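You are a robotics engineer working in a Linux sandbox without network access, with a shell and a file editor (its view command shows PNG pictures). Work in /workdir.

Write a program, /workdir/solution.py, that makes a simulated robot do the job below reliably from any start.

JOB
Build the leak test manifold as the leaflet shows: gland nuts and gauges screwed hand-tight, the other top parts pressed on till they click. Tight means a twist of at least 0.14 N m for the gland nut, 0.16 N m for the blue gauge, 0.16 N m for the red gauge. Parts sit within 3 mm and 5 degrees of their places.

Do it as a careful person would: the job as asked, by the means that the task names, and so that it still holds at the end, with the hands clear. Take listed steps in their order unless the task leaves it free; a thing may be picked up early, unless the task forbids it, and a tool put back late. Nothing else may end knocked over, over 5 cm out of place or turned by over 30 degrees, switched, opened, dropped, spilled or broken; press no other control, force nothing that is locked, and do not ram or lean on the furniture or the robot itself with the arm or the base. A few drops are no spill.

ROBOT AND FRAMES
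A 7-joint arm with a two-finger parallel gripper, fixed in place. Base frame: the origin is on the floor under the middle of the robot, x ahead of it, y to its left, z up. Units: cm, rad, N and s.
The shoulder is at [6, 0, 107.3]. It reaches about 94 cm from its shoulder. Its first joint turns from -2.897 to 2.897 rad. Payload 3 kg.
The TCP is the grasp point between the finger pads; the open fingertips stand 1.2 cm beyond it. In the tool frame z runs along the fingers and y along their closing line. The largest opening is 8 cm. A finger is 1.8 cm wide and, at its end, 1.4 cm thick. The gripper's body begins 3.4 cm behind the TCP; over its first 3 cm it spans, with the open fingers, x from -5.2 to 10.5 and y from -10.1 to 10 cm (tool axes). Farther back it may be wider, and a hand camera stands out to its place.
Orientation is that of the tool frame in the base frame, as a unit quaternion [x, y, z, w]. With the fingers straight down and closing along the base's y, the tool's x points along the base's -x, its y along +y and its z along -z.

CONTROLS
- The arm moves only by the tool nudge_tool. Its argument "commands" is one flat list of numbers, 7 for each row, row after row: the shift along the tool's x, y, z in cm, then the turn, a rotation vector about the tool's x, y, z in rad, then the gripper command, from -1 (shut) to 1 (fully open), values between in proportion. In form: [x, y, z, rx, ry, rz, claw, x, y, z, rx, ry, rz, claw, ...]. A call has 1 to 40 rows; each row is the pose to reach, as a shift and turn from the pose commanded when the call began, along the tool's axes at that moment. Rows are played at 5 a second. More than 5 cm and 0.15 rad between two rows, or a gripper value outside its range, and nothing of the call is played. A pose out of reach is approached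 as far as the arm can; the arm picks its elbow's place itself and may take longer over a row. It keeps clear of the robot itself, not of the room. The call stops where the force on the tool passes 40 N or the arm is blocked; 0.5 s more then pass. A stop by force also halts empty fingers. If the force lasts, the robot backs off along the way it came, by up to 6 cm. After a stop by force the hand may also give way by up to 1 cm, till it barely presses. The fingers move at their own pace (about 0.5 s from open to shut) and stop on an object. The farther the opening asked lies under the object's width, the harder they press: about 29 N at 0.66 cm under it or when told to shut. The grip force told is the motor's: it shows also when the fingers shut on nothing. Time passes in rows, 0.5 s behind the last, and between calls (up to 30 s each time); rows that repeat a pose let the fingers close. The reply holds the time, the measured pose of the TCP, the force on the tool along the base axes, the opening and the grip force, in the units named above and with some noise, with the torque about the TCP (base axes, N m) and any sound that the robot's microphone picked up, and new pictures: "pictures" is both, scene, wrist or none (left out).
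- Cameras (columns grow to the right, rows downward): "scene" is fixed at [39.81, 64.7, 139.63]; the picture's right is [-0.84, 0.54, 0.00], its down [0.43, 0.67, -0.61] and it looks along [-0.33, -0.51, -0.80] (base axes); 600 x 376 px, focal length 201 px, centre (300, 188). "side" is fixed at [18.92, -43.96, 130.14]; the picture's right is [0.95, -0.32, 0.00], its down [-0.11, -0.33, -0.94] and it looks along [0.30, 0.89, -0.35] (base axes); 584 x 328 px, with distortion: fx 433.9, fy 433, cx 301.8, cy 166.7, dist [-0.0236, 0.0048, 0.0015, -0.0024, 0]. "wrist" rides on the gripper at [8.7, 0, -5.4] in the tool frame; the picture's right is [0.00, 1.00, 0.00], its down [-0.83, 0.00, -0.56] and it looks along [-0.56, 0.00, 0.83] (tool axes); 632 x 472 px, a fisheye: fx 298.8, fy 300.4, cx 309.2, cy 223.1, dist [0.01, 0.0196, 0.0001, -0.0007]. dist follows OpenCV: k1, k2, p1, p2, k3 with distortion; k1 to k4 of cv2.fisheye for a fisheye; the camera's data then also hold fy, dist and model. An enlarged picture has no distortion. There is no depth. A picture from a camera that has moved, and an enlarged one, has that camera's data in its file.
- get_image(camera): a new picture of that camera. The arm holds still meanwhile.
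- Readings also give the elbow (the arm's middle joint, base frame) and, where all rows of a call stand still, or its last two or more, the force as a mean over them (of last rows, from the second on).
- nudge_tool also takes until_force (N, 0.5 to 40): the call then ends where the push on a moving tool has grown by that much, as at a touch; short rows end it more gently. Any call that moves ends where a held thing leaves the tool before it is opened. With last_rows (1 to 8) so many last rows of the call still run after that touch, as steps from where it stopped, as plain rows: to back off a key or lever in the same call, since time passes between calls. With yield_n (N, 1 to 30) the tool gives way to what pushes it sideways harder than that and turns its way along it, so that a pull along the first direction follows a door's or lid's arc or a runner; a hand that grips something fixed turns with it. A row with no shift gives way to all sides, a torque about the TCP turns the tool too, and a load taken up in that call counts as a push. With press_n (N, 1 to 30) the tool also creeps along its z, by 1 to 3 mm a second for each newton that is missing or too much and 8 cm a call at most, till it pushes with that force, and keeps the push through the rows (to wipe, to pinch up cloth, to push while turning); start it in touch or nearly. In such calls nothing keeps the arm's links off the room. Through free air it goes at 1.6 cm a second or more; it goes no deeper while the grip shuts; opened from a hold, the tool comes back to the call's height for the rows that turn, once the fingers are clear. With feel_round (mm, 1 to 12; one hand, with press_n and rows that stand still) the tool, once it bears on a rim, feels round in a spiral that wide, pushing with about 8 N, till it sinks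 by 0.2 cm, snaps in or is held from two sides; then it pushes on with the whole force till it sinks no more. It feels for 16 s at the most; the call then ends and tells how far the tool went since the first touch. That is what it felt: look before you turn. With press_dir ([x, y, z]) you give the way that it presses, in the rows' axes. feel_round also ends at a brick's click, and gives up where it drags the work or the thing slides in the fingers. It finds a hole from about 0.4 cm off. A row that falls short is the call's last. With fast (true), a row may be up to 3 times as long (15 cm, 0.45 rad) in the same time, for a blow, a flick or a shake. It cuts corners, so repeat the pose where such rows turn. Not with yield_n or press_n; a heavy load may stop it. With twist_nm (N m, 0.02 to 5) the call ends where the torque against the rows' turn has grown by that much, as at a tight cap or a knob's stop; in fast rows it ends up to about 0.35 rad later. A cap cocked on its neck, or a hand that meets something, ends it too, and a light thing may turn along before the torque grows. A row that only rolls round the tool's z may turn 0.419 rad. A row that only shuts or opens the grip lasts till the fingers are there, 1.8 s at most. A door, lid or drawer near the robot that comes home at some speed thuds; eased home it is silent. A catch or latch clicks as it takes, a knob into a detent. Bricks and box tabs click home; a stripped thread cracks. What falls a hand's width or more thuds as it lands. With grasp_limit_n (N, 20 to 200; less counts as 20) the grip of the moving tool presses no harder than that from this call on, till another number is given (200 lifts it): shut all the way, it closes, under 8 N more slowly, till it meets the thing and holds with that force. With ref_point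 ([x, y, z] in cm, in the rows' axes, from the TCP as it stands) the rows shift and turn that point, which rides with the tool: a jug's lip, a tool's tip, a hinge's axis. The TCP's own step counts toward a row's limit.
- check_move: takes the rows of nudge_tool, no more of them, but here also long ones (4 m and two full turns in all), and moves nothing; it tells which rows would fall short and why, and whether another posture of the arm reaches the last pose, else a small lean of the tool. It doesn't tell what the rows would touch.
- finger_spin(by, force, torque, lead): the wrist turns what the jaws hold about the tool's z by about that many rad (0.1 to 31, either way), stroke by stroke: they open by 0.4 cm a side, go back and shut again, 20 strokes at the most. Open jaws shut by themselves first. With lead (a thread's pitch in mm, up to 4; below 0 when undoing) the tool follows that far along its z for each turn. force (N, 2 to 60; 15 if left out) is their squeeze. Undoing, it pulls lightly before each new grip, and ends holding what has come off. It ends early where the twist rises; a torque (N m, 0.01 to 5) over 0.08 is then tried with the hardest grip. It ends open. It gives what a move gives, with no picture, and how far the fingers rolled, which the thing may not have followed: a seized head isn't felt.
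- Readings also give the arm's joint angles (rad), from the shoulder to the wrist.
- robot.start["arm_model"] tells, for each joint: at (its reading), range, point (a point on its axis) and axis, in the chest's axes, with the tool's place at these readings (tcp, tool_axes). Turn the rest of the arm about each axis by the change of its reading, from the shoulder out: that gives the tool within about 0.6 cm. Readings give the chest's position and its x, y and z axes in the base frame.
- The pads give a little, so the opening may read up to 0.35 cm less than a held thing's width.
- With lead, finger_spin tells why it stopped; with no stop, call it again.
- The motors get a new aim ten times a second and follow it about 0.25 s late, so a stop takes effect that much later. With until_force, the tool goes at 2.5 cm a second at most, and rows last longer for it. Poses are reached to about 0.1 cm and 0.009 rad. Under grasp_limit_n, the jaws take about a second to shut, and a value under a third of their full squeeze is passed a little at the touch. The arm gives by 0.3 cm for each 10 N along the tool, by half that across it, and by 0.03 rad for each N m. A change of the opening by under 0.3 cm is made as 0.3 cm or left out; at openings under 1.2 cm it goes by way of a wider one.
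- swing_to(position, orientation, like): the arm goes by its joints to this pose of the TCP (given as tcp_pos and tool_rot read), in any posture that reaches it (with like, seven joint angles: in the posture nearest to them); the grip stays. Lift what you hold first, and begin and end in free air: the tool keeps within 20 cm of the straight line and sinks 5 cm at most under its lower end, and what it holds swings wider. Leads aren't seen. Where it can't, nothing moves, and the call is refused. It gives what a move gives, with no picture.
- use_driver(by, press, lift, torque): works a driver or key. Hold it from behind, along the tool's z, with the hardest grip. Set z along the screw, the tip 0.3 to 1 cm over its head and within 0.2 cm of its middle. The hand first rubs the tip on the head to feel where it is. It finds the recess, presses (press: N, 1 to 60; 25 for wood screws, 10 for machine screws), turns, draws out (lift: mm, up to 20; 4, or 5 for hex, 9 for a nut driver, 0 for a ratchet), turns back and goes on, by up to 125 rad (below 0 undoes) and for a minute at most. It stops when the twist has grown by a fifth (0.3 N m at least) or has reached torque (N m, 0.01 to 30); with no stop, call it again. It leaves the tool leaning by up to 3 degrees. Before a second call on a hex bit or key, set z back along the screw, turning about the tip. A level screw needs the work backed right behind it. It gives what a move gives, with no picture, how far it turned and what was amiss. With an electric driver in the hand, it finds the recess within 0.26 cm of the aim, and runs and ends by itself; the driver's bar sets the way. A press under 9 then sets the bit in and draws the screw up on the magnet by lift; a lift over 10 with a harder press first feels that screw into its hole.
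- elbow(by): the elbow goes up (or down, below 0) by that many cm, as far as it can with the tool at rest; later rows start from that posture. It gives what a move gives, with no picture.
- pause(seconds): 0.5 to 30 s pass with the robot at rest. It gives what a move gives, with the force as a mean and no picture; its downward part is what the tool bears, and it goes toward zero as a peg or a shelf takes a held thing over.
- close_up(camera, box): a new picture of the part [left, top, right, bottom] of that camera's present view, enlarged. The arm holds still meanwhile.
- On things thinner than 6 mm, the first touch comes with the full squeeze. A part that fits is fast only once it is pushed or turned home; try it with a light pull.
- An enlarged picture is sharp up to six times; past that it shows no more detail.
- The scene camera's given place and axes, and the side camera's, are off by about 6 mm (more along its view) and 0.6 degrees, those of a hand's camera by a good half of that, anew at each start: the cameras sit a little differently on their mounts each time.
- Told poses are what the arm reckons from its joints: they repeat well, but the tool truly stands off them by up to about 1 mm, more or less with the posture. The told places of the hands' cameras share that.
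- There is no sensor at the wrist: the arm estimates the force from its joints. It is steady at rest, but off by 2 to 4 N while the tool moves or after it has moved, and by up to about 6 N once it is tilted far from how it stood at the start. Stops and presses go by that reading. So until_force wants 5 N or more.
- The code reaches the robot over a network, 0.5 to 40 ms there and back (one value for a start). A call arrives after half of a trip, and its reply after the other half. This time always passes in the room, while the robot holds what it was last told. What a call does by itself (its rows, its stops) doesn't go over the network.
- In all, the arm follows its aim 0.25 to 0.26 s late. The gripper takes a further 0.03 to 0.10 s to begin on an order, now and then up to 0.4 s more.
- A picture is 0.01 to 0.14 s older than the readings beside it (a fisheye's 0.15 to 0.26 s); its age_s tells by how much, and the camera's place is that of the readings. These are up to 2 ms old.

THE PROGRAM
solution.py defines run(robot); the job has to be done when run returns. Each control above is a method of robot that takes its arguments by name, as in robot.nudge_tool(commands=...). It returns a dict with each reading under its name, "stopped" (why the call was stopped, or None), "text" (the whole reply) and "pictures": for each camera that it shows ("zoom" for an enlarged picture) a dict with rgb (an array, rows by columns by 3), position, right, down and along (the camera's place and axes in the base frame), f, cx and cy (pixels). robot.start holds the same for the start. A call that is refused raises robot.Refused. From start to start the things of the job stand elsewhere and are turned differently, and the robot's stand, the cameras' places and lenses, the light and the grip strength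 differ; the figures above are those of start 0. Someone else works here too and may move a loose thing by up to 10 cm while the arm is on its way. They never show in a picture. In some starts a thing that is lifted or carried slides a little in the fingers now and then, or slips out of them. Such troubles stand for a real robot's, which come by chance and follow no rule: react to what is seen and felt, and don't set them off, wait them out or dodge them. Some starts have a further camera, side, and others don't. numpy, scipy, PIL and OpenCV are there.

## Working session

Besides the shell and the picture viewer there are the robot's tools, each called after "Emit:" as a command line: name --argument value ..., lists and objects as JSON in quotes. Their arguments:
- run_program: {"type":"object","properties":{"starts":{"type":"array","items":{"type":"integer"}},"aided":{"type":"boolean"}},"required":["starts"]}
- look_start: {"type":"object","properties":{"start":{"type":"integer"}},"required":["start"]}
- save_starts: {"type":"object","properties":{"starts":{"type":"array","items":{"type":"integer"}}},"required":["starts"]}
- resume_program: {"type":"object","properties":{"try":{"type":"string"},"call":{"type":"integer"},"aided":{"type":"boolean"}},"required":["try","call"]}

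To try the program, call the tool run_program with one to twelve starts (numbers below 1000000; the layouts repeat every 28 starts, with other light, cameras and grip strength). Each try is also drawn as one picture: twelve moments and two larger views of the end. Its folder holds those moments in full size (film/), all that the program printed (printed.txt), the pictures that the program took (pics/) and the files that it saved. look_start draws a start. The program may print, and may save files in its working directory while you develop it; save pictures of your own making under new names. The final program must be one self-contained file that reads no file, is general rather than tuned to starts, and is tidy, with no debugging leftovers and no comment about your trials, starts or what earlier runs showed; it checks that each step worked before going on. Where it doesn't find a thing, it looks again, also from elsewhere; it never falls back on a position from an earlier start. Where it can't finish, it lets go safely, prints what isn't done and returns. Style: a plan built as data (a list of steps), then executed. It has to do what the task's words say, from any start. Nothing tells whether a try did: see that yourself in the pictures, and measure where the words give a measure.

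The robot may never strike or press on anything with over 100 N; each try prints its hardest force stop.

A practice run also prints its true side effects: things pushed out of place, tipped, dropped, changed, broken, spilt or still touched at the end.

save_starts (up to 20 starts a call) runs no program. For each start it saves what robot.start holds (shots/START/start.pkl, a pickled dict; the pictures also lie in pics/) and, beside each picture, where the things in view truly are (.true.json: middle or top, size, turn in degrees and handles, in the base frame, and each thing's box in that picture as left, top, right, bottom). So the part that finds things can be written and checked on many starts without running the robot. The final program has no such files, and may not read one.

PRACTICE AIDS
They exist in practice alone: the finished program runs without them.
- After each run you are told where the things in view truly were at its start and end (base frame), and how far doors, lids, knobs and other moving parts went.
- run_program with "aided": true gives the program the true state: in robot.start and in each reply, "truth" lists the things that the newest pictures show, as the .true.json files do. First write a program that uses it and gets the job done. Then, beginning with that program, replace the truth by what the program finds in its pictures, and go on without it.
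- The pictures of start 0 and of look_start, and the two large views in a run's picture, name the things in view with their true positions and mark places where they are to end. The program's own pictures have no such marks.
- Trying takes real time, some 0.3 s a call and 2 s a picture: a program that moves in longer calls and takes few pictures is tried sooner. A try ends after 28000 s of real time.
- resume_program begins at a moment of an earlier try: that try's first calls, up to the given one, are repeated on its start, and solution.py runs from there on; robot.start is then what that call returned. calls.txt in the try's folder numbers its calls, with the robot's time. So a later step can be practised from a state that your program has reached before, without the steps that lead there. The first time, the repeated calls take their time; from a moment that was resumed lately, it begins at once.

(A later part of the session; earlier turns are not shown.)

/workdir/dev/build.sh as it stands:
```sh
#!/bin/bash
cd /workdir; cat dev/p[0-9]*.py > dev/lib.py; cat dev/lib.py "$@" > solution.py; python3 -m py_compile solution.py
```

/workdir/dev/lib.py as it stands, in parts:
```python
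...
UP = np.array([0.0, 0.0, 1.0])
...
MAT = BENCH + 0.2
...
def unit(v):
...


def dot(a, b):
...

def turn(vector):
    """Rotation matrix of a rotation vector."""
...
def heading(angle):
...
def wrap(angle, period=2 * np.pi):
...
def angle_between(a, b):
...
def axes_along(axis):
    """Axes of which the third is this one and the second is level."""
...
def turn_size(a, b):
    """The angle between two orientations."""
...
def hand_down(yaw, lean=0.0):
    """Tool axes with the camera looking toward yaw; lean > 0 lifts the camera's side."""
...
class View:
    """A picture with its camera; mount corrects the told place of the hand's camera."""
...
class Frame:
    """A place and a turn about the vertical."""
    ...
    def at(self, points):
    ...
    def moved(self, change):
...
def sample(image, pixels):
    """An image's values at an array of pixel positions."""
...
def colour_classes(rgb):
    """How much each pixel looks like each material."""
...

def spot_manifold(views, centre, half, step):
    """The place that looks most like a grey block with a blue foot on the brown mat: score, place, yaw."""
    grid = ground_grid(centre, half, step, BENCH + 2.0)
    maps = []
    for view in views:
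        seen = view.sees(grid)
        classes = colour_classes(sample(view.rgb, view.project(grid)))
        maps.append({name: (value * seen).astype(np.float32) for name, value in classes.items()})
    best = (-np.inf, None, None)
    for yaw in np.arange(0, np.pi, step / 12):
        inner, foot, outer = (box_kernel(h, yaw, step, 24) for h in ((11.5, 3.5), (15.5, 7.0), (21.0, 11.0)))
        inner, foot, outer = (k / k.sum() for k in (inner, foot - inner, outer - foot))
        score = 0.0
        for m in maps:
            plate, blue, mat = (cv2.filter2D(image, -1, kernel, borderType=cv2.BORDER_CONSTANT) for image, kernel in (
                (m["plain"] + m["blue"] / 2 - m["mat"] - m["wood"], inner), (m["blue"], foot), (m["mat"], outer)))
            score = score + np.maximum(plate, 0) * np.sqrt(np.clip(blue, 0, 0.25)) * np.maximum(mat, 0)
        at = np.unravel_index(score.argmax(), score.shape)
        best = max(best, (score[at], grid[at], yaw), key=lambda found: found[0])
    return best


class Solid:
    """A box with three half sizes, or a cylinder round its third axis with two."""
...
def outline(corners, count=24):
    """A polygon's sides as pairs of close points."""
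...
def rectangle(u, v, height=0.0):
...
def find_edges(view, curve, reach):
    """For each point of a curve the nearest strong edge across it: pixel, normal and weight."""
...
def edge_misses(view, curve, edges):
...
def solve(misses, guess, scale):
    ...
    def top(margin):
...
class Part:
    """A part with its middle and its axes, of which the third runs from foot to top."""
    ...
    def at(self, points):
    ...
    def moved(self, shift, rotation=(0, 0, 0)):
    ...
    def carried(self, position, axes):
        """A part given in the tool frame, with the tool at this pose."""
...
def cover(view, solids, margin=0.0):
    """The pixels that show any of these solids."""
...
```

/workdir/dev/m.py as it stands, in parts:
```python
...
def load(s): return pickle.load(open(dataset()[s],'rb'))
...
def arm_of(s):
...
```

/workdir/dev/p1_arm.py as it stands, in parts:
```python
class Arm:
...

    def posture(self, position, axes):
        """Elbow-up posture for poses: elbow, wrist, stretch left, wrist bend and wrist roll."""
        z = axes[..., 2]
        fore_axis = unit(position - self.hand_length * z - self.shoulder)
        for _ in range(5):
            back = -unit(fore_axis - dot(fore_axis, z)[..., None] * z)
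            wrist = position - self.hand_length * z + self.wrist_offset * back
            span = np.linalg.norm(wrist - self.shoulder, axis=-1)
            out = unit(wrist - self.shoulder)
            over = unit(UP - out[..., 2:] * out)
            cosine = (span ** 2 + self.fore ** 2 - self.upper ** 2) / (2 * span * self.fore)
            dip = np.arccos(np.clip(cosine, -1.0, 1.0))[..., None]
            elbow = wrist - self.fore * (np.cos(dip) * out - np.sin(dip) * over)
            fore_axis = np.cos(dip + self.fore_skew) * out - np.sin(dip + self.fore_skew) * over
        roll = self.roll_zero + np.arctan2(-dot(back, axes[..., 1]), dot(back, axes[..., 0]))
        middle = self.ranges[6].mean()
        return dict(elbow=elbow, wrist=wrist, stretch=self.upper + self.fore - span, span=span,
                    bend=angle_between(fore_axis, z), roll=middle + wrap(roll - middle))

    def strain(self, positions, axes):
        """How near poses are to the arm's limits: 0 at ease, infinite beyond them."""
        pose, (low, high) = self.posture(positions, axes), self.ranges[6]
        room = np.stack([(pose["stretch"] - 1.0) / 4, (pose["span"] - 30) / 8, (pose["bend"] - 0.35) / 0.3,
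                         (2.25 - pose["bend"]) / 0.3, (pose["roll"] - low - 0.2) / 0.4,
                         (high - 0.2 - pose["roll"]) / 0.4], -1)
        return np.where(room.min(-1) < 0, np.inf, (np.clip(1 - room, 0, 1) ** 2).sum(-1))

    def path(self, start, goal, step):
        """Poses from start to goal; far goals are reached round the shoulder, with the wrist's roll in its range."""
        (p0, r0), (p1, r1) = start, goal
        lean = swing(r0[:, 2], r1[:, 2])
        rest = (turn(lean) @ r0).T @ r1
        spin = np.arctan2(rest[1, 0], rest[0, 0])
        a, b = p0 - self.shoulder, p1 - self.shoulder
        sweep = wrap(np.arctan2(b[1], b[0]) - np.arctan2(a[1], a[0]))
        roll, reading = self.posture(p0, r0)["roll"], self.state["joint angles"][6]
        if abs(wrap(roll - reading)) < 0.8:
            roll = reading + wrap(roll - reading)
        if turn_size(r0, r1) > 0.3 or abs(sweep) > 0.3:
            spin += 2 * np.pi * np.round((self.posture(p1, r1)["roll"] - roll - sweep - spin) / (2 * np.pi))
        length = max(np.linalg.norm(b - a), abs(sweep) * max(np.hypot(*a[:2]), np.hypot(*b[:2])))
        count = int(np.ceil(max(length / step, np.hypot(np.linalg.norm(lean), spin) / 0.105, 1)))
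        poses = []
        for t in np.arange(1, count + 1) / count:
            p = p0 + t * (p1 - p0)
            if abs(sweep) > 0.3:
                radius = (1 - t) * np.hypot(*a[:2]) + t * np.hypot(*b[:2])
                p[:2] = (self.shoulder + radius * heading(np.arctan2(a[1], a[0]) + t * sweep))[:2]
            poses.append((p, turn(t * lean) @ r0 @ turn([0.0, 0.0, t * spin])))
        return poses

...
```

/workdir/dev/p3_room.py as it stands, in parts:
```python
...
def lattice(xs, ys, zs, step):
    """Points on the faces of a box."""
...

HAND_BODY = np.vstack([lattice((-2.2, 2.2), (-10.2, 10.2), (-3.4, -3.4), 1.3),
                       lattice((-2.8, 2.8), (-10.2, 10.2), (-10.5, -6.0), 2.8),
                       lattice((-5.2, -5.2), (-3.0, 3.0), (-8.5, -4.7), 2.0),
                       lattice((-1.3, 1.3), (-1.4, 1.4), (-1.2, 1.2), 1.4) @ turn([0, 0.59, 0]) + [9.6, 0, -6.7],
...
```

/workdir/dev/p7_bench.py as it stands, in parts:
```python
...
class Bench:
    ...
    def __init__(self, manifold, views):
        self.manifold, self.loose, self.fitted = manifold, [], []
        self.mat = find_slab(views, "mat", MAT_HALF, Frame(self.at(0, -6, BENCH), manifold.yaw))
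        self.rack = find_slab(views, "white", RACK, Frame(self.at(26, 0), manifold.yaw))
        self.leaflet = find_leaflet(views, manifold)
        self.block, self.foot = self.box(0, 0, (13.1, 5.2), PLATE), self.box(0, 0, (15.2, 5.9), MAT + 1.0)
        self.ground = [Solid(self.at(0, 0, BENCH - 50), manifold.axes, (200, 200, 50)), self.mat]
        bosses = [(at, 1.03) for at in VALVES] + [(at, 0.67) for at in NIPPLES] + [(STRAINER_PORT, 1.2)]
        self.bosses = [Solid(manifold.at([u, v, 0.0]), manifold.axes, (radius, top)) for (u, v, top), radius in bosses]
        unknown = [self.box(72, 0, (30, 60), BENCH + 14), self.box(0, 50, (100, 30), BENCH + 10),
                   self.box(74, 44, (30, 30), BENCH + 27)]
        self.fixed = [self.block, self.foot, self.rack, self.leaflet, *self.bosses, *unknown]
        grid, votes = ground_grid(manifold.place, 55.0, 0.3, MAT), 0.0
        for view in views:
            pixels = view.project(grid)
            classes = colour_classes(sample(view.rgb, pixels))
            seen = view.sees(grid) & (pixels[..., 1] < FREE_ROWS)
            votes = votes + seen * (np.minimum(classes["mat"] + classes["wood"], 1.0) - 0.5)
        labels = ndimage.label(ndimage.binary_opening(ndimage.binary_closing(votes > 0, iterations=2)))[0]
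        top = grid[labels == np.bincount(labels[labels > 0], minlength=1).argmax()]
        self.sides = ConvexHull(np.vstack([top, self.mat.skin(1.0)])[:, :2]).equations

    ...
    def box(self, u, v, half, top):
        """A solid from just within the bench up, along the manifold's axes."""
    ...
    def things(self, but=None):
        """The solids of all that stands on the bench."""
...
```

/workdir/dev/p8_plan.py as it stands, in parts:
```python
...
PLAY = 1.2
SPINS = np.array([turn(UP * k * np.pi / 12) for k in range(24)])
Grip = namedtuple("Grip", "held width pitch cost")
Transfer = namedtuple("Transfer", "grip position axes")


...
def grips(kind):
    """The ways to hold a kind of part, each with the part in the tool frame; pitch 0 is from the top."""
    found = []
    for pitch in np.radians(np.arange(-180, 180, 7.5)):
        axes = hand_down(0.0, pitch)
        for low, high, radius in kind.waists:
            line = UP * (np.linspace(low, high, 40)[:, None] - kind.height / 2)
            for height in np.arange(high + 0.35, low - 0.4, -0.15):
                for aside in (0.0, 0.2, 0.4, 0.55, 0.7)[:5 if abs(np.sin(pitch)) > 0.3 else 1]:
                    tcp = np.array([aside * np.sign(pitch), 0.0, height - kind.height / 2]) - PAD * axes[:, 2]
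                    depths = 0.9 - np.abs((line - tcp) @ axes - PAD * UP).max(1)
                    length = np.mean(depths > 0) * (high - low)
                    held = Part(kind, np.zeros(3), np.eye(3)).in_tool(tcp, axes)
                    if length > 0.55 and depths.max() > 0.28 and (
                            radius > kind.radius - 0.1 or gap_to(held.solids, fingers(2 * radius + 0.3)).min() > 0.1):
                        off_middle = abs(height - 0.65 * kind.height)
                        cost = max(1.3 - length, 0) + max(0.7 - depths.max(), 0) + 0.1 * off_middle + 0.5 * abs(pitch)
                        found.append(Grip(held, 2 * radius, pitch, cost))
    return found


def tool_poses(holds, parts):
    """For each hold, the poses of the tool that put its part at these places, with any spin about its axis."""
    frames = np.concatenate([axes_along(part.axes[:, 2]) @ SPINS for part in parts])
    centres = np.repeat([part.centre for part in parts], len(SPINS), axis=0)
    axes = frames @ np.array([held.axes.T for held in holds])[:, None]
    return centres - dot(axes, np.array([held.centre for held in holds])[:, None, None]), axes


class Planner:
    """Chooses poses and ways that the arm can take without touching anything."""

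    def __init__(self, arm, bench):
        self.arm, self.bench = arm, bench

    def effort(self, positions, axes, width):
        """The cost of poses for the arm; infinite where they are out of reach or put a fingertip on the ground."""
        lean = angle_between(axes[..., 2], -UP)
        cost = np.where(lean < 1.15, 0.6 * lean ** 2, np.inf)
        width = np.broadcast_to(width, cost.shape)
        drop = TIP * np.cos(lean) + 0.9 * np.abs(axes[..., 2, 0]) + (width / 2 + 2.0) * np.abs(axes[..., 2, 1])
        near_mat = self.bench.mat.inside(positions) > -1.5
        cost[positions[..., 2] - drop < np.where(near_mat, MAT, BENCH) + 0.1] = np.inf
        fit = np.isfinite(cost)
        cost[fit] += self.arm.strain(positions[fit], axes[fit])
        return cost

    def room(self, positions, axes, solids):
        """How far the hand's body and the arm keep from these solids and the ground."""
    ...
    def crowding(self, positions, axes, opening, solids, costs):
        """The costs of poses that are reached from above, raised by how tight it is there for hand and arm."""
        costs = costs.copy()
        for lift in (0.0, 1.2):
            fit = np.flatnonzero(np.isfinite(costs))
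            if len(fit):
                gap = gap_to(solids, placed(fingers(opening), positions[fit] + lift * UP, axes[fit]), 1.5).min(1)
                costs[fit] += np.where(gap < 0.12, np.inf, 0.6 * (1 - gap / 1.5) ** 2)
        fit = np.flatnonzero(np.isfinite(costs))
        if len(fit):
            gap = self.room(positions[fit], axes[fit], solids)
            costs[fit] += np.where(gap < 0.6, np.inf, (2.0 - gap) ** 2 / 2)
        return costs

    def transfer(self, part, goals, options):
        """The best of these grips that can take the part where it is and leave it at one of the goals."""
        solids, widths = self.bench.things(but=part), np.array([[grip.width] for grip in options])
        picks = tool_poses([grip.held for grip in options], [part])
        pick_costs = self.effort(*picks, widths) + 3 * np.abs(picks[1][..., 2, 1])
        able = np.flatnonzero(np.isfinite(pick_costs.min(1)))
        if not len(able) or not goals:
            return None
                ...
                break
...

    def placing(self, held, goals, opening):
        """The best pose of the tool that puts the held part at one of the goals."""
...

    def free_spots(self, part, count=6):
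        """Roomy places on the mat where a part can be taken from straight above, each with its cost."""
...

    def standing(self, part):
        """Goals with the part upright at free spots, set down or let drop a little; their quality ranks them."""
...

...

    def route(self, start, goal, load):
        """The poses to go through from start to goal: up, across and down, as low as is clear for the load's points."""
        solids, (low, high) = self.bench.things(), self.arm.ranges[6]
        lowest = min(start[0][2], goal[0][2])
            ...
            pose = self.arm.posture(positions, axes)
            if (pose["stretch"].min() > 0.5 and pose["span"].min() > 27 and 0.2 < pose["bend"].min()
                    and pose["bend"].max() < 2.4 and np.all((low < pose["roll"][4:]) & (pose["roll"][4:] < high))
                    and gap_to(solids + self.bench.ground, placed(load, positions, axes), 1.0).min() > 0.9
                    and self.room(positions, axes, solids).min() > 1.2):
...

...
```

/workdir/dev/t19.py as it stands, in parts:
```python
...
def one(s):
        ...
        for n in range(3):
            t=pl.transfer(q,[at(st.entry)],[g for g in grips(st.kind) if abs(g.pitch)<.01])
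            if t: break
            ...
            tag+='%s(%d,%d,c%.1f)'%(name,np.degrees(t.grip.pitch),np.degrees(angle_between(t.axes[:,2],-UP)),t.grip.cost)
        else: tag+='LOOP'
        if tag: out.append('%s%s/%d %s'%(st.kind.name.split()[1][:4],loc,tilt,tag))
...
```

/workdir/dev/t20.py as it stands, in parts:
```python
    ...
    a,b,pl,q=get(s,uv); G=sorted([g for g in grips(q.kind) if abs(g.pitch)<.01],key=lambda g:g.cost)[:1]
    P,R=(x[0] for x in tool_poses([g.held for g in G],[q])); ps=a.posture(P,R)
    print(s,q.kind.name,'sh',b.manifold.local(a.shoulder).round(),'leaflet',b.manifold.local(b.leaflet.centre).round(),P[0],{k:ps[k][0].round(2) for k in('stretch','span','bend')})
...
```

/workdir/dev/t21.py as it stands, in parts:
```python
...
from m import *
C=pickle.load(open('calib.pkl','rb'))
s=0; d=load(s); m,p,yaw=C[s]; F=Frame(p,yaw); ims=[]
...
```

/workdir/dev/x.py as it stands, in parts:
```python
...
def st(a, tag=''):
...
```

View /workdir/pics/m.png

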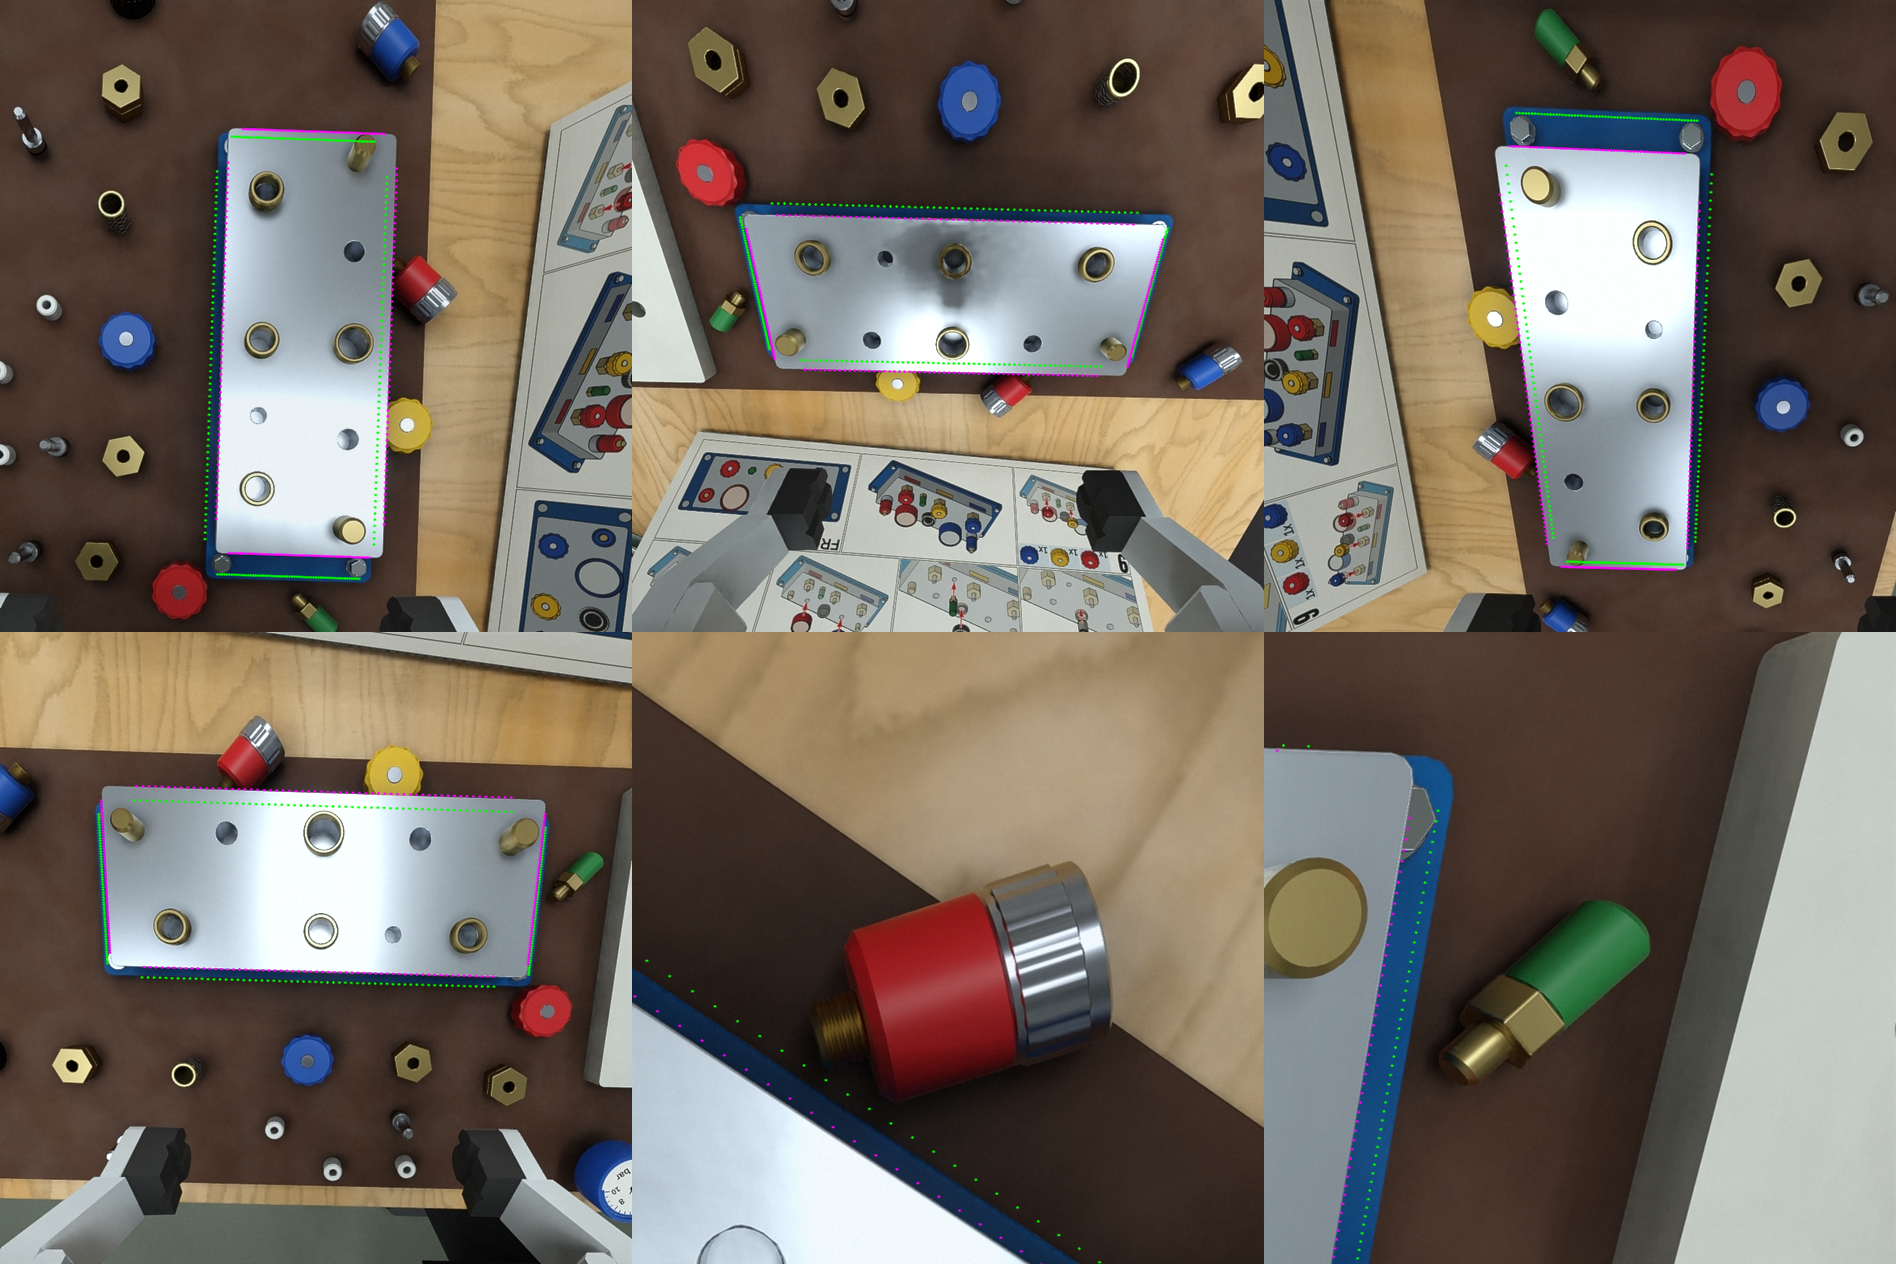

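```bash
cd /workdir/dev && cat > t22.py <<'E'
from lib import *
from m import *
C=pickle.load(open('calib.pkl','rb'))
for s in (0,2,5,9):
    d=load(s); m,p,yaw=C[s]; F=Frame(p,yaw); V=[View(v['pic'],m) for v in d['views'] if v['tag'] in('manifold','tile','close')]
    x=np.array([15.5,5.7,-3.6]); cur=lambda x:F.at(outline(rectangle(*x),80))
    blk=Solid(F.at([0,0,-2.2]),F.axes,(13.2,5.3,2.2))
    for reach in (6,4,3):
        E=[list(find_edges(v,cur(x),reach)) for v in V]
        for v,e in zip(V,E):
            px=e[0]; c=cover(v,[blk],.1).astype(np.uint8); bl=colour_classes(v.rgb)['blue'].astype(np.float32)
            e[2]=e[2]*(sample(c,px)==0)*(np.abs(sample(bl,px+3*e[1])-sample(bl,px-3*e[1]))>.5)
        x=solve(lambda x:np.concatenate([edge_misses(v,cur(x),e) for v,e in zip(V,E)]),x,max(.5,reach/5))
    print(s,x.round(2))
E
python3 t22.py
```

```text
0 [15.44  5.84 -3.4 ]
2 [15.47  5.8  -3.42]
5 [15.46  5.83 -3.41]
9 [15.47  5.79 -3.41]
```

```bash
cd /workdir && python3 - <<'E'
p='/workdir/dev/p7_bench.py'; s=open(p).read()
s=s.replace("(15.2, 5.9), MAT + 1.0)","(15.5, 5.8), MAT + 1.0)")
s=s.replace('''        unknown = [''','''        bolts = [self.box(u, v, (0.6, 0.6), MAT + 1.5) for u, v, _ in rectangle(14.3, 4.7)]
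        unknown = [''').replace("*self.bosses, *unknown]","*self.bosses, *bolts, *unknown]")
open(p,'w').write(s)
p='/workdir/dev/p3_room.py'; s=open(p).read()
s=s.replace("(-3.4, -3.4), 1.3)","(-3.4, -3.4), 0.9)")
s=s.replace("lattice((-5.2, -5.2), (-3.0, 3.0), (-8.5, -4.7), 2.0),","lattice((-5.2, -2.9), (-3.0, 3.0), (-4.7, -4.7), 1.2),\n                       lattice((-5.2, -5.2), (-3.0, 3.0), (-8.5, -6.0), 1.5),")
open(p,'w').write(s)
p='/workdir/dev/p1_arm.py'; s=open(p).read()
s=s.replace('''"""Elbow-up posture for poses: elbow, wrist, stretch left, wrist bend and wrist roll."""''','''"""Elbow-up posture for poses: elbow, wrist, stretch left, and the wrist's bend, twist and roll."""''')
s=s.replace('''        return dict(elbow=elbow, wrist=wrist, stretch=self.upper + self.fore - span, span=span,
                    bend=angle_between(fore_axis, z), roll=middle + wrap(roll - middle))''','''        side = np.cross(out, over)
        twist = np.abs(np.arctan2(dot(z, side), dot(z, np.cross(fore_axis, side))))
        return dict(elbow=elbow, wrist=wrist, stretch=self.upper + self.fore - span, span=span,
                    bend=angle_between(fore_axis, z), twist=twist, roll=middle + wrap(roll - middle))''')
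a=s.index("        room = np.stack(["); b=s.index("        return np.where(room.min(-1)")
s=s[:a]+'''        room = np.stack([(pose["stretch"] - 1.0) / 4, (pose["span"] - 21) / 8, (pose["bend"] - 0.35) / 0.3,
                         (2.25 - pose["bend"]) / 0.3, (2.3 - pose["twist"]) / 0.6,
                         (pose["roll"] - low + 0.3) / 0.8, (high + 0.3 - pose["roll"]) / 0.8], -1)
'''+s[b:]
open(p,'w').write(s)
p='/workdir/dev/p8_plan.py'; s=open(p).read()
a=s.index("def tool_poses"); b=s.index("class Planner")
s=s[:a]+s[b:]
s=s.replace('''    def effort(self,''','''    def tool_poses(self, holds, parts):
        """For each hold, the poses of the tool that put its part at these places, with any spin about its axis."""
        frames = np.concatenate([(self.bench.manifold.axes if part.tilt < 0.1 else axes_along(part.axes[:, 2])) @ SPINS
                                 for part in parts])
        centres = np.repeat([part.centre for part in parts], len(SPINS), axis=0)
        axes = frames @ np.array([held.axes.T for held in holds])[:, None]
        return centres - dot(axes, np.array([held.centre for held in holds])[:, None, None]), axes

    def effort(self,''')
s=s.replace("= tool_poses(","= self.tool_poses(").replace("in tool_poses(","in self.tool_poses(")
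s=s.replace("np.where(gap < 0.6, np.inf, (2.0 - gap) ** 2 / 2)","np.where(gap < 0.3, np.inf, (2.0 - gap) ** 2 / 2)")
s=s.replace("np.where(gap < 0.12, np.inf","np.where(gap < 0.1, np.inf")
s=s.replace('''pose["span"].min() > 27 and 0.2 < pose["bend"].min()
                    and pose["bend"].max() < 2.4 and np.all((low < pose["roll"][4:]) & (pose["roll"][4:] < high))
''','''pose["span"].min() > 20 and 0.2 < pose["bend"].min()
                    and pose["bend"].max() < 2.4 and pose["twist"].max() < 2.5
''').replace("solids, (low, high) = self.bench.things(), self.arm.ranges[6]","solids = self.bench.things()")
open(p,'w').write(s)
E
dev/build.sh; cd dev; python3 - <<'E'
from t20 import *
a=arm_of(0)
for l in (0,.5,-.5):
  for y in (0,1.57): print(l,y,a.posture(np.array([60.,0,90]),hand_down(y,l))['twist'].round(2))
E
OMP_NUM_THREADS=1 python3 t18.py > /dev/null; time OMP_NUM_THREADS=1 python3 t19.py
```

```text
0 0 0.0
0 1.57 0.0
0.5 0 0.0
0.5 1.57 0.68
-0.5 0 3.14
-0.5 1.57 0.68
[2258, 3934, 2606, 3570, 4190, 2606, 3432, 3432, 5452, 5452, 2018, 2018, 2018]
0 9s vent[18, 2]/90 FAIL; coup[-22, 6]/89 FAIL; coup[-5, 8]/89 FAIL; hand[4, 7]/0 S(22,22,c0.5)
1 18s vent[16, -11]/89 L(-90,0,c1.0)L(-90,0,c1.0)L(-90,0,c1.0)LOOP; coup[2, -9]/90 FAIL; coup[-8, -16]/90 S(-37,52,c0.5); hand[4, 8]/1 S(22,22,c0.5); hand[-5, 8]/1 S(22,22,c0.5)
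2 14s vent[18, 4]/90 L(-90,0,c1.1)L(-82,7,c0.9)L(-82,7,c0.9)LOOP; gaug[26, -21]/1 S(29,29,c0.3); coup[-18, -16]/89 S(-45,44,c0.8); coup[-20, -6]/90 L(90,0,c0.8)L(-82,7,c0.7)L(-82,7,c0.7)LOOP
4 14s nut[-24, -6]/0 S(-7,7,c0.2); vent[6, -15]/92 L(97,4,c1.1)L(97,7,c1.0)L(97,7,c1.0)LOOP; coup[-27, 2]/91 L(127,35,c1.4)S(59,30,c0.5); coup[-9, -14]/88 L(-82,5,c0.7)S(-37,52,c0.5); hand[-7, 8]/1 FAIL
5 16s spin[34, -8]/97 L(-97,0,c1.2)L(-97,7,c1.2)L(-97,7,c1.2)LOOP; vent[-3, -21]/89 S(-37,51,c1.0); coup[-18, -14]/89 S(59,29,c0.5); coup[-29, 0]/91 L(-75,22,c1.2)S(-45,45,c0.6); hand[-10, -9]/0 S(14,14,c0.5)
6 14s seat[-27, -8]/1 S(-14,14,c0.6); vent[10, -7]/91 FAIL; ring[-21, 2]/2 S(14,14,c0.5); gaug[17, 3]/46 S(-22,25,c0.3); coup[-1, 8]/87 L(82,5,c0.9)L(-82,7,c0.7)S(-37,52,c0.5)LOOP; coup[-27, 2]/90 L(127,37,c1.4)S(-37,52,c0.5)
7 10s vent[16, -4]/90 FAIL; NO red gauge; coup[-7, -8]/90 FAIL; coup[0, 8]/92 FAIL
8 13s spin[34, -7]/97 L(97,0,c1.2)L(-90,0,c1.0)L(-90,0,c1.0)LOOP; nut[-25, -3]/0 S(22,22,c0.5); vent[-1, 8]/87 L(90,2,c1.2)S(59,30,c1.1); ring[-28, -11]/2 S(14,14,c0.5); gaug[22, 12]/89 L(-90,0,c0.8)L(-90,0,c0.8)L(-90,0,c0.8)LOOP; coup[-12, -23]/89 S(59,29,c0.5); coup[1, -11]/90 L(90,0,c0.8)L(-90,0,c0.8)L(-90,0,c0.8)LOOP
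9 16s vent[1, 9]/89 L(-90,0,c1.2)L(-82,7,c0.9)L(-82,7,c0.9)LOOP; gaug[32, 3]/90 L(-82,7,c0.7)L(-82,7,c0.7)L(-82,7,c0.7)LOOP; coup[-19, -4]/90 FAIL; coup[-7, -15]/89 L(90,0,c0.8)S(-37,52,c0.5)
11 13s seat[22, -20]/2 S(-14,14,c0.6); nut[-30, -19]/8 S(22,14,c0.6); vent[26, -17]/87 L(112,25,c1.3)L(-97,7,c1.0)L(-97,7,c1.0)LOOP; coup[-20, -22]/90 S(-37,53,c0.5); coup[-19, -15]/90 S(-37,53,c0.5); hand[-12, 7]/0 S(14,14,c0.5)
12 10s nut[-22, 7]/0 S(29,29,c0.6); vent[13, -7]/89 FAIL; coup[-21, -18]/89 S(-37,52,c0.8); coup[-23, 0]/88 L(112,24,c1.2)S(-37,52,c0.5)
14 21s vent[19, -21]/90 S(59,30,c1.0); gaug[28, 12]/90 L(-90,0,c0.8)S(-37,52,c0.4); coup[-20, -20]/90 S(59,30,c0.5); coup[-28, -18]/90 L(90,0,c0.8)L(-82,7,c0.7)S(-37,52,c0.5)LOOP
17 52s seat[9, 7]/0 FAIL; stra[-21, -1]/179 L(-119,60,c2.1)L(-90,0,c0.8)L(-90,0,c0.8)LOOP; vent[-6, -17]/89 L(-97,7,c1.0)L(-90,0,c1.0)L(-90,0,c1.0)LOOP; gaug[32, 3]/89 L(-105,15,c0.9)L(-82,7,c0.7)L(-82,7,c0.7)LOOP; coup[2, -15]/87 L(-82,4,c0.7)S(-45,45,c0.8); coup[-21, -10]/89 L(-90,0,c0.8)L(-90,0,c0.8)L(-90,0,c0.8)LOOP; hand[0, 8]/0 S(7,7,c0.4)
18 12s seat[5, 10]/11 S(-14,4,c0.6); vent[18, -13]/90 L(-82,7,c1.0)L(90,0,c1.0)S(-37,52,c0.9)LOOP; coup[-5, 8]/87 FAIL; coup[-25, 4]/90 S(59,30,c0.5)
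20 12s seat[-21, 6]/1 S(14,14,c0.6); spin[-25, 0]/0 S(-22,22,c0.2); nut[-30, -9]/90 L(-75,15,c0.7)L(82,7,c0.7)L(-82,7,c0.7)LOOP; vent[32, 5]/90 FAIL; coup[-11, -23]/86 S(-37,49,c0.5); coup[-21, -6]/92 L(-97,5,c0.9)L(-82,7,c0.7)L(-82,7,c0.7)LOOP
22 39s spin[14, 7]/1 S(14,14,c0.3); vent[12, -18]/85 L(82,3,c0.9)L(-82,7,c0.9)L(-82,7,c0.9)LOOP; gaug[23, -15]/0 S(-14,14,c0.2); gaug[19, 5]/46 S(-22,23,c1.2); coup[-3, -16]/92 L(97,4,c1.0)L(-97,7,c0.9)L(-90,0,c0.8)LOOP; coup[-23, -1]/90 L(-90,0,c0.8)L(-97,7,c0.9)L(-97,7,c0.9)LOOP; hand[-2, -8]/0 S(14,14,c0.5)
26 19s spin[16, 5]/0 S(-14,14,c0.3); vent[1, -15]/85 L(-90,4,c1.2)S(59,30,c1.0); gaug[26, 9]/0 S(59,59,c1.1); coup[-14, -11]/89 S(-37,52,c0.6); coup[-7, -19]/91 L(-97,5,c0.9)L(-90,0,c0.8)L(-90,0,c0.8)LOOP
real	2m39.208s
user	4m58.637s
sys	0m3.343s
```

```bash
cd /workdir && python3 - <<'E'
p='/workdir/dev/p1_arm.py'; s=open(p).read()
a=s.index("    def posture("); b=s.index("    def path(")
s=s[:a]+'''    def posture(self, position, axes):
        """Elbow-up posture for poses: elbow, wrist, stretch left, and the wrist's bend, twist and roll."""
        z = axes[..., 2]
        toward = unit((position - self.shoulder) * [1, 1, 0])
        fore_axis = unit(toward - UP)
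        for _ in range(5):
            # A wrist that is nearly straight stays untwisted, as the elbow takes over the sideways lean.
            straight = 1.2 * np.clip(1 - angle_between(fore_axis, z) / 0.9, 0, 1)[..., None]
            lead = fore_axis + straight * np.cross(z, np.cross(UP, toward)) * -1
            back = -unit(lead - dot(lead, z)[..., None] * z)
            wrist = position - self.hand_length * z + self.wrist_offset * back
            span = np.linalg.norm(wrist - self.shoulder, axis=-1)
            out = unit(wrist - self.shoulder)
            over = unit(UP - out[..., 2:] * out)
            cosine = (span ** 2 + self.fore ** 2 - self.upper ** 2) / (2 * span * self.fore)
            dip = np.arccos(np.clip(cosine, -1.0, 1.0))[..., None]
            elbow = wrist - self.fore * (np.cos(dip) * out - np.sin(dip) * over)
            fore_axis = np.cos(dip + self.fore_skew) * out - np.sin(dip + self.fore_skew) * over
        roll = self.roll_zero + np.arctan2(-dot(back, axes[..., 1]), dot(back, axes[..., 0]))
        middle, side = self.ranges[6].mean(), np.cross(out, over)
        forward, sideways = dot(z, np.cross(fore_axis, side)), dot(z, side)
        return dict(elbow=elbow, wrist=wrist, stretch=self.upper + self.fore - span, span=span,
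                    bend=angle_between(fore_axis, z), forward=forward + 0.3 * np.abs(sideways),
                    roll=middle + wrap(roll - middle))

    def strain(self, positions, axes):
        """How near poses are to the arm's limits: 0 at ease, infinite beyond them."""
        pose, (low, high) = self.posture(positions, axes), self.ranges[6]
        room = np.stack([(pose["stretch"] - 1.0) / 4, (pose["span"] - 21) / 8, (pose["forward"] + 0.2) / 0.6,
                         (2.25 - pose["bend"]) / 0.3, (pose["roll"] - low + 0.3) / 0.8,
                         (high + 0.3 - pose["roll"]) / 0.8], -1)
        return np.where(room.min(-1) < 0, np.inf, (np.clip(1 - room, 0, 1) ** 2).sum(-1))

'''+s[b:]
s=s.replace("straight * np.cross(z, np.cross(UP, toward)) * -1","straight * np.cross(z, np.cross(toward, UP))")
s=s.replace("elbow, wrist, stretch left, and the wrist's bend, twist and roll.","elbow, wrist, stretch left, the wrist's bend, its forward part and its roll.")
open(p,'w').write(s)

p='/workdir/dev/p8_plan.py'; s=open(p).read()
s=s.replace('''pose["span"].min() > 20 and 0.2 < pose["bend"].min()
                    and pose["bend"].max() < 2.4 and pose["twist"].max() < 2.5
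''','''pose["span"].min() > 20
                    and pose["bend"].max() < 2.4 and pose["forward"].min() > -0.3
''')
s=s.replace('''Grip = namedtuple("Grip", "held width pitch cost")
Transfer = namedtuple("Transfer", "grip position axes")
''','''Grip = namedtuple("Grip", "met held width opening pitch cost")
Transfer = namedtuple("Transfer", "grip position axes goals cost")
''')
s=s.replace('''    """The ways to hold a kind of part, each with the part in the tool frame; pitch 0 is from the top."""''','''    """The ways to take a kind of part across its axis; pitch 0 is from the top.

    Each has the part in the tool frame, as the fingers meet it and as they hold it.
    """''')
s=s.replace('''                        found.append(Grip(held, 2 * radius, pitch, cost))
    return found
''','''                        found.append(Grip(held, held, 2 * radius, 2 * radius + PLAY, pitch, cost))
    return found


@lru_cache
def rough_grips(kind):
    """Further ways that serve to shift a lying part: askew, so that it swivels into the pads, and end to end."""
    across = [grip for grip in grips(kind) if abs(abs(grip.pitch) - np.pi / 2) < 0.3 and abs(grip.held.centre[0]) < 0.4]
    found = [grip._replace(met=grip.held.carried(np.zeros(3), turn(skew * UP)), cost=grip.cost + 2 * abs(skew),
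                           opening=min(grip.opening + 3.5 * abs(skew), 8.0))
             for grip in across for skew in (-0.52, -0.26, 0.26, 0.52)]
    for depth in (0.25, 0.4, 0.55, 0.7):
        for way in (-1, 1):
            held = Part(kind, depth * UP, turn([way * np.pi / 2, 0.0, 0.0]))
            found += [Grip(held.moved(0.0, skew * UP), held, kind.height, kind.height + PLAY + 2 * abs(skew), np.pi / 2,
                           1.8 + depth + 3 * abs(skew)) for skew in (-0.26, 0.0, 0.26)]
    return found
''')
a=s.index("    def transfer("); b=s.index("    def placing(")
s=s[:a]+'''    def transfer(self, part, goals, options, but=None):
        """The best of these grips that can take the part where it is and leave it at one of the goals."""
        solids, openings = self.bench.things(but or part), np.array([[grip.opening] for grip in options])
        picks = self.tool_poses([grip.met for grip in options], [part])
        pick_costs = self.effort(*picks, openings) + 3 * np.abs(picks[1][..., 2, 1])
        able = np.flatnonzero(np.isfinite(pick_costs.min(1)))
        if not len(able) or not goals:
            return None
        places = self.tool_poses([options[k].held for k in able], goals)
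        place_costs = self.effort(*places, openings[able]) - np.repeat([goal.quality for goal in goals], len(SPINS))
        bounds = pick_costs[able].min(1) + place_costs.min(1) + [options[k].cost for k in able]
        least, best = np.inf, None
        for rank, j in enumerate(np.argsort(bounds)):
            k, grip = able[j], options[able[j]]
            if bounds[j] >= least - rank / 100:
                break
            pick = self.crowding(picks[0][k], picks[1][k], grip.opening, solids, pick_costs[k])
            if np.isfinite(pick.min()):
                place = self.crowding(places[0][j], places[1][j], grip.width + PLAY, solids, place_costs[j])
                pick += 0.05 * turn_size(picks[1][k], places[1][j, place.argmin()])
                if grip.cost + pick.min() + place.min() < least:
                    least = grip.cost + pick.min() + place.min()
                    best = Transfer(grip, picks[0][k, pick.argmin()], picks[1][k, pick.argmin()], goals, least)
        return best

    def fitting(self, part, goal):
        """A transfer straight to the goal, with the part held from the top."""
        return self.transfer(part, [goal], [grip for grip in grips(part.kind) if abs(grip.pitch) < 0.01])

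    def regrasping(self, part):
        """A transfer that stands the part up at a free spot, or else lays it where it can be stood up from."""
        kind, spots = part.kind, self.free_spots(part)
        standing = self.standing(kind, spots)
        move = self.transfer(part, standing, grips(kind))
        if move:
            return move
        options, lying = grips(kind) + rough_grips(kind), self.lying(kind, spots)
        if self.transfer(part, lying[::3], options):
            turning = [grip for grip in grips(kind) if 0.55 < abs(grip.pitch) < 1.15]
            onward = [(self.transfer(goal, standing, turning, part), goal) for goal in lying]
            return self.transfer(part, [Part(kind, goal.centre, goal.axes, -move.cost) for move, goal in onward if move],
                                 options)
        return None

'''+s[b:]
a=s.index("    def standing("); b=s.index("    def route(")
s=s[:a]+'''    @staticmethod
    def standing(kind, spots):
        """Goals with a part upright at these spots, set down or let drop a little; their quality ranks them."""
        return [Part(kind, spot + UP * (kind.height / 2 + drop), np.eye(3), -cost - 6 * drop)
                for spot, cost in spots for drop in ((0.0, 0.35) if kind.height < 1.5 else (0.0,))]

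    @staticmethod
    def lying(kind, spots):
        """Goals with a part on its side at the best of these spots."""
        return [Part(kind, spot + UP * kind.radius, axes_along(heading(yaw)), -cost)
                for spot, cost in spots[:3] for yaw in np.arange(8) * np.pi / 4]

'''+s[b:]
s=s.replace("(width / 2 + 2.0) * np.abs(axes[..., 2, 1])","(opening / 2 + 1.4) * np.abs(axes[..., 2, 1])").replace("def effort(self, positions, axes, width)","def effort(self, positions, axes, opening)").replace("        width = np.broadcast_to(width, cost.shape)\n","")
s=s.replace('''        frames = np.concatenate([(self.bench.manifold.axes if part.tilt < 0.1 else axes_along(part.axes[:, 2])) @ SPINS
                                 for part in parts])''','''        frames = np.concatenate([self.bench.manifold.axes @ SPINS if part.tilt < 0.1
                                 else axes_along(part.axes[:, 2]) @ ROLLS for part in parts])''')
s=s.replace('''SPINS = np.array([turn(UP * k * np.pi / 12) for k in range(24)])
''','''SPINS = np.array([turn(UP * k * np.pi / 12) for k in range(24)])
ROLLS = np.array([turn(UP * np.radians(half + angle)) for half in (0, 180)
                  for angle in (-60, -35, -20, -10, -5, 0, 5, 10, 20, 35, 60, 90)])
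''')
open(p,'w').write(s)
p='/workdir/dev/t19.py'; s=open(p).read()
a=s.index("            t=pl.transfer(q,[at"); b=s.index("        else: tag+='LOOP'")
s=s[:a]+'''            t=pl.fitting(q,at(st.entry))
            if t: break
            t=pl.regrasping(q)
            if not t: tag+='FAIL'; break
            b.loose.remove(q); r=pl.placing(t.grip.held,t.goals,t.grip.width+PLAY); q=t.grip.held.carried(*r); b.loose.append(q)
            tag+='%s%s(%d,%d,c%.1f)'%('S' if q.tilt<.1 else 'L','' if t.grip.met is t.grip.held else '*',np.degrees(t.grip.pitch),np.degrees(angle_between(t.axes[:,2],-UP)),t.cost)
'''+s[b:]
open(p,'w').write(s)
E
dev/build.sh; cd dev; python3 - <<'E'
from t20 import *
a=arm_of(0)
for l in (0,.5,-.5,-.9):
  for y in (0,1.57): print(l,y,{k:v.round(2) for k,v in a.posture(np.array([60.,0,90]),hand_down(y,l)).items()})
E
time OMP_NUM_THREADS=1 python3 t19.py
```

```text
0 0 {'elbow': array([ 21.29,   0.01, 136.15]), 'wrist': array([ 51.19,   0.  , 110.7 ]), 'stretch': np.float64(26.61), 'span': np.float64(45.32), 'bend': np.float64(0.65), 'forward': np.float64(0.61), 'roll': np.float64(0.0)}
0 1.57 {'elbow': array([ 21.29,   0.01, 136.15]), 'wrist': array([ 51.19,   0.  , 110.7 ]), 'stretch': np.float64(26.61), 'span': np.float64(45.32), 'bend': np.float64(0.65), 'forward': np.float64(0.61), 'roll': np.float64(-1.57)}
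0.5 0 {'elbow': array([ 27.9 ,   0.01, 131.52]), 'wrist': array([ 62.19,   0.  , 112.39]), 'stretch': np.float64(15.51), 'span': np.float64(56.42), 'bend': np.float64(1.35), 'forward': np.float64(0.98), 'roll': np.float64(0.0)}
0.5 1.57 {'elbow': array([ 22.58,   1.88, 135.37]), 'wrist': array([ 52.94,   5.31, 110.68]), 'stretch': np.float64(24.58), 'span': np.float64(47.36), 'bend': np.float64(0.87), 'forward': np.float64(0.74), 'roll': np.float64(-0.93)}
-0.5 0 {'elbow': array([ 24.95,   0.01, 133.89]), 'wrist': array([ 57.81,   0.  , 112.39]), 'stretch': np.float64(19.88), 'span': np.float64(52.06), 'bend': np.float64(0.28), 'forward': np.float64(0.28), 'roll': np.float64(-3.14)}
-0.5 1.57 {'elbow': array([ 22.58,  -1.87, 135.37]), 'wrist': array([ 52.93,  -5.3 , 110.68]), 'stretch': np.float64(24.58), 'span': np.float64(47.35), 'bend': np.float64(0.86), 'forward': np.float64(0.74), 'roll': np.float64(-2.21)}
-0.9 0 {'elbow': array([ 20.53,   0.01, 136.54]), 'wrist': array([ 49.26,   0.  , 109.77]), 'stretch': np.float64(28.6), 'span': np.float64(43.33), 'bend': np.float64(0.29), 'forward': np.float64(-0.29), 'roll': np.float64(-3.14)}
-0.9 1.57 {'elbow': array([ 25.1 ,  -4.74, 133.36]), 'wrist': array([ 54.32, -12.02, 108.15]), 'stretch': np.float64(22.13), 'span': np.float64(49.8), 'bend': np.float64(1.19), 'forward': np.float64(0.76), 'roll': np.float64(-2.44)}
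[2258, 3934, 2606, 3570, 4190, 2606, 3432, 3432, 5452, 5452, 2018, 2018, 2018]
0 337s vent[18, 2]/90 L*(90,0,c7.3)S(59,30,c3.0); coup[-22, 6]/89 L(90,10,c6.1)S(59,30,c2.1); coup[-5, 8]/89 L*(82,12,c6.9)S(59,30,c2.1); hand[4, 7]/0 S(22,22,c1.3)
1 411s vent[16, -11]/89 L(-90,0,c4.2)S(59,30,c3.0); coup[2, -9]/90 L*(90,0,c6.2)S(-37,52,c2.8); coup[-8, -16]/90 S(-37,52,c4.4); hand[4, 8]/1 S(22,22,c1.2); hand[-5, 8]/1 S(22,22,c1.1)
Still running in the background as job /tmp/bash_jobs.1000/cea8c1416890 (pid 4014).
```

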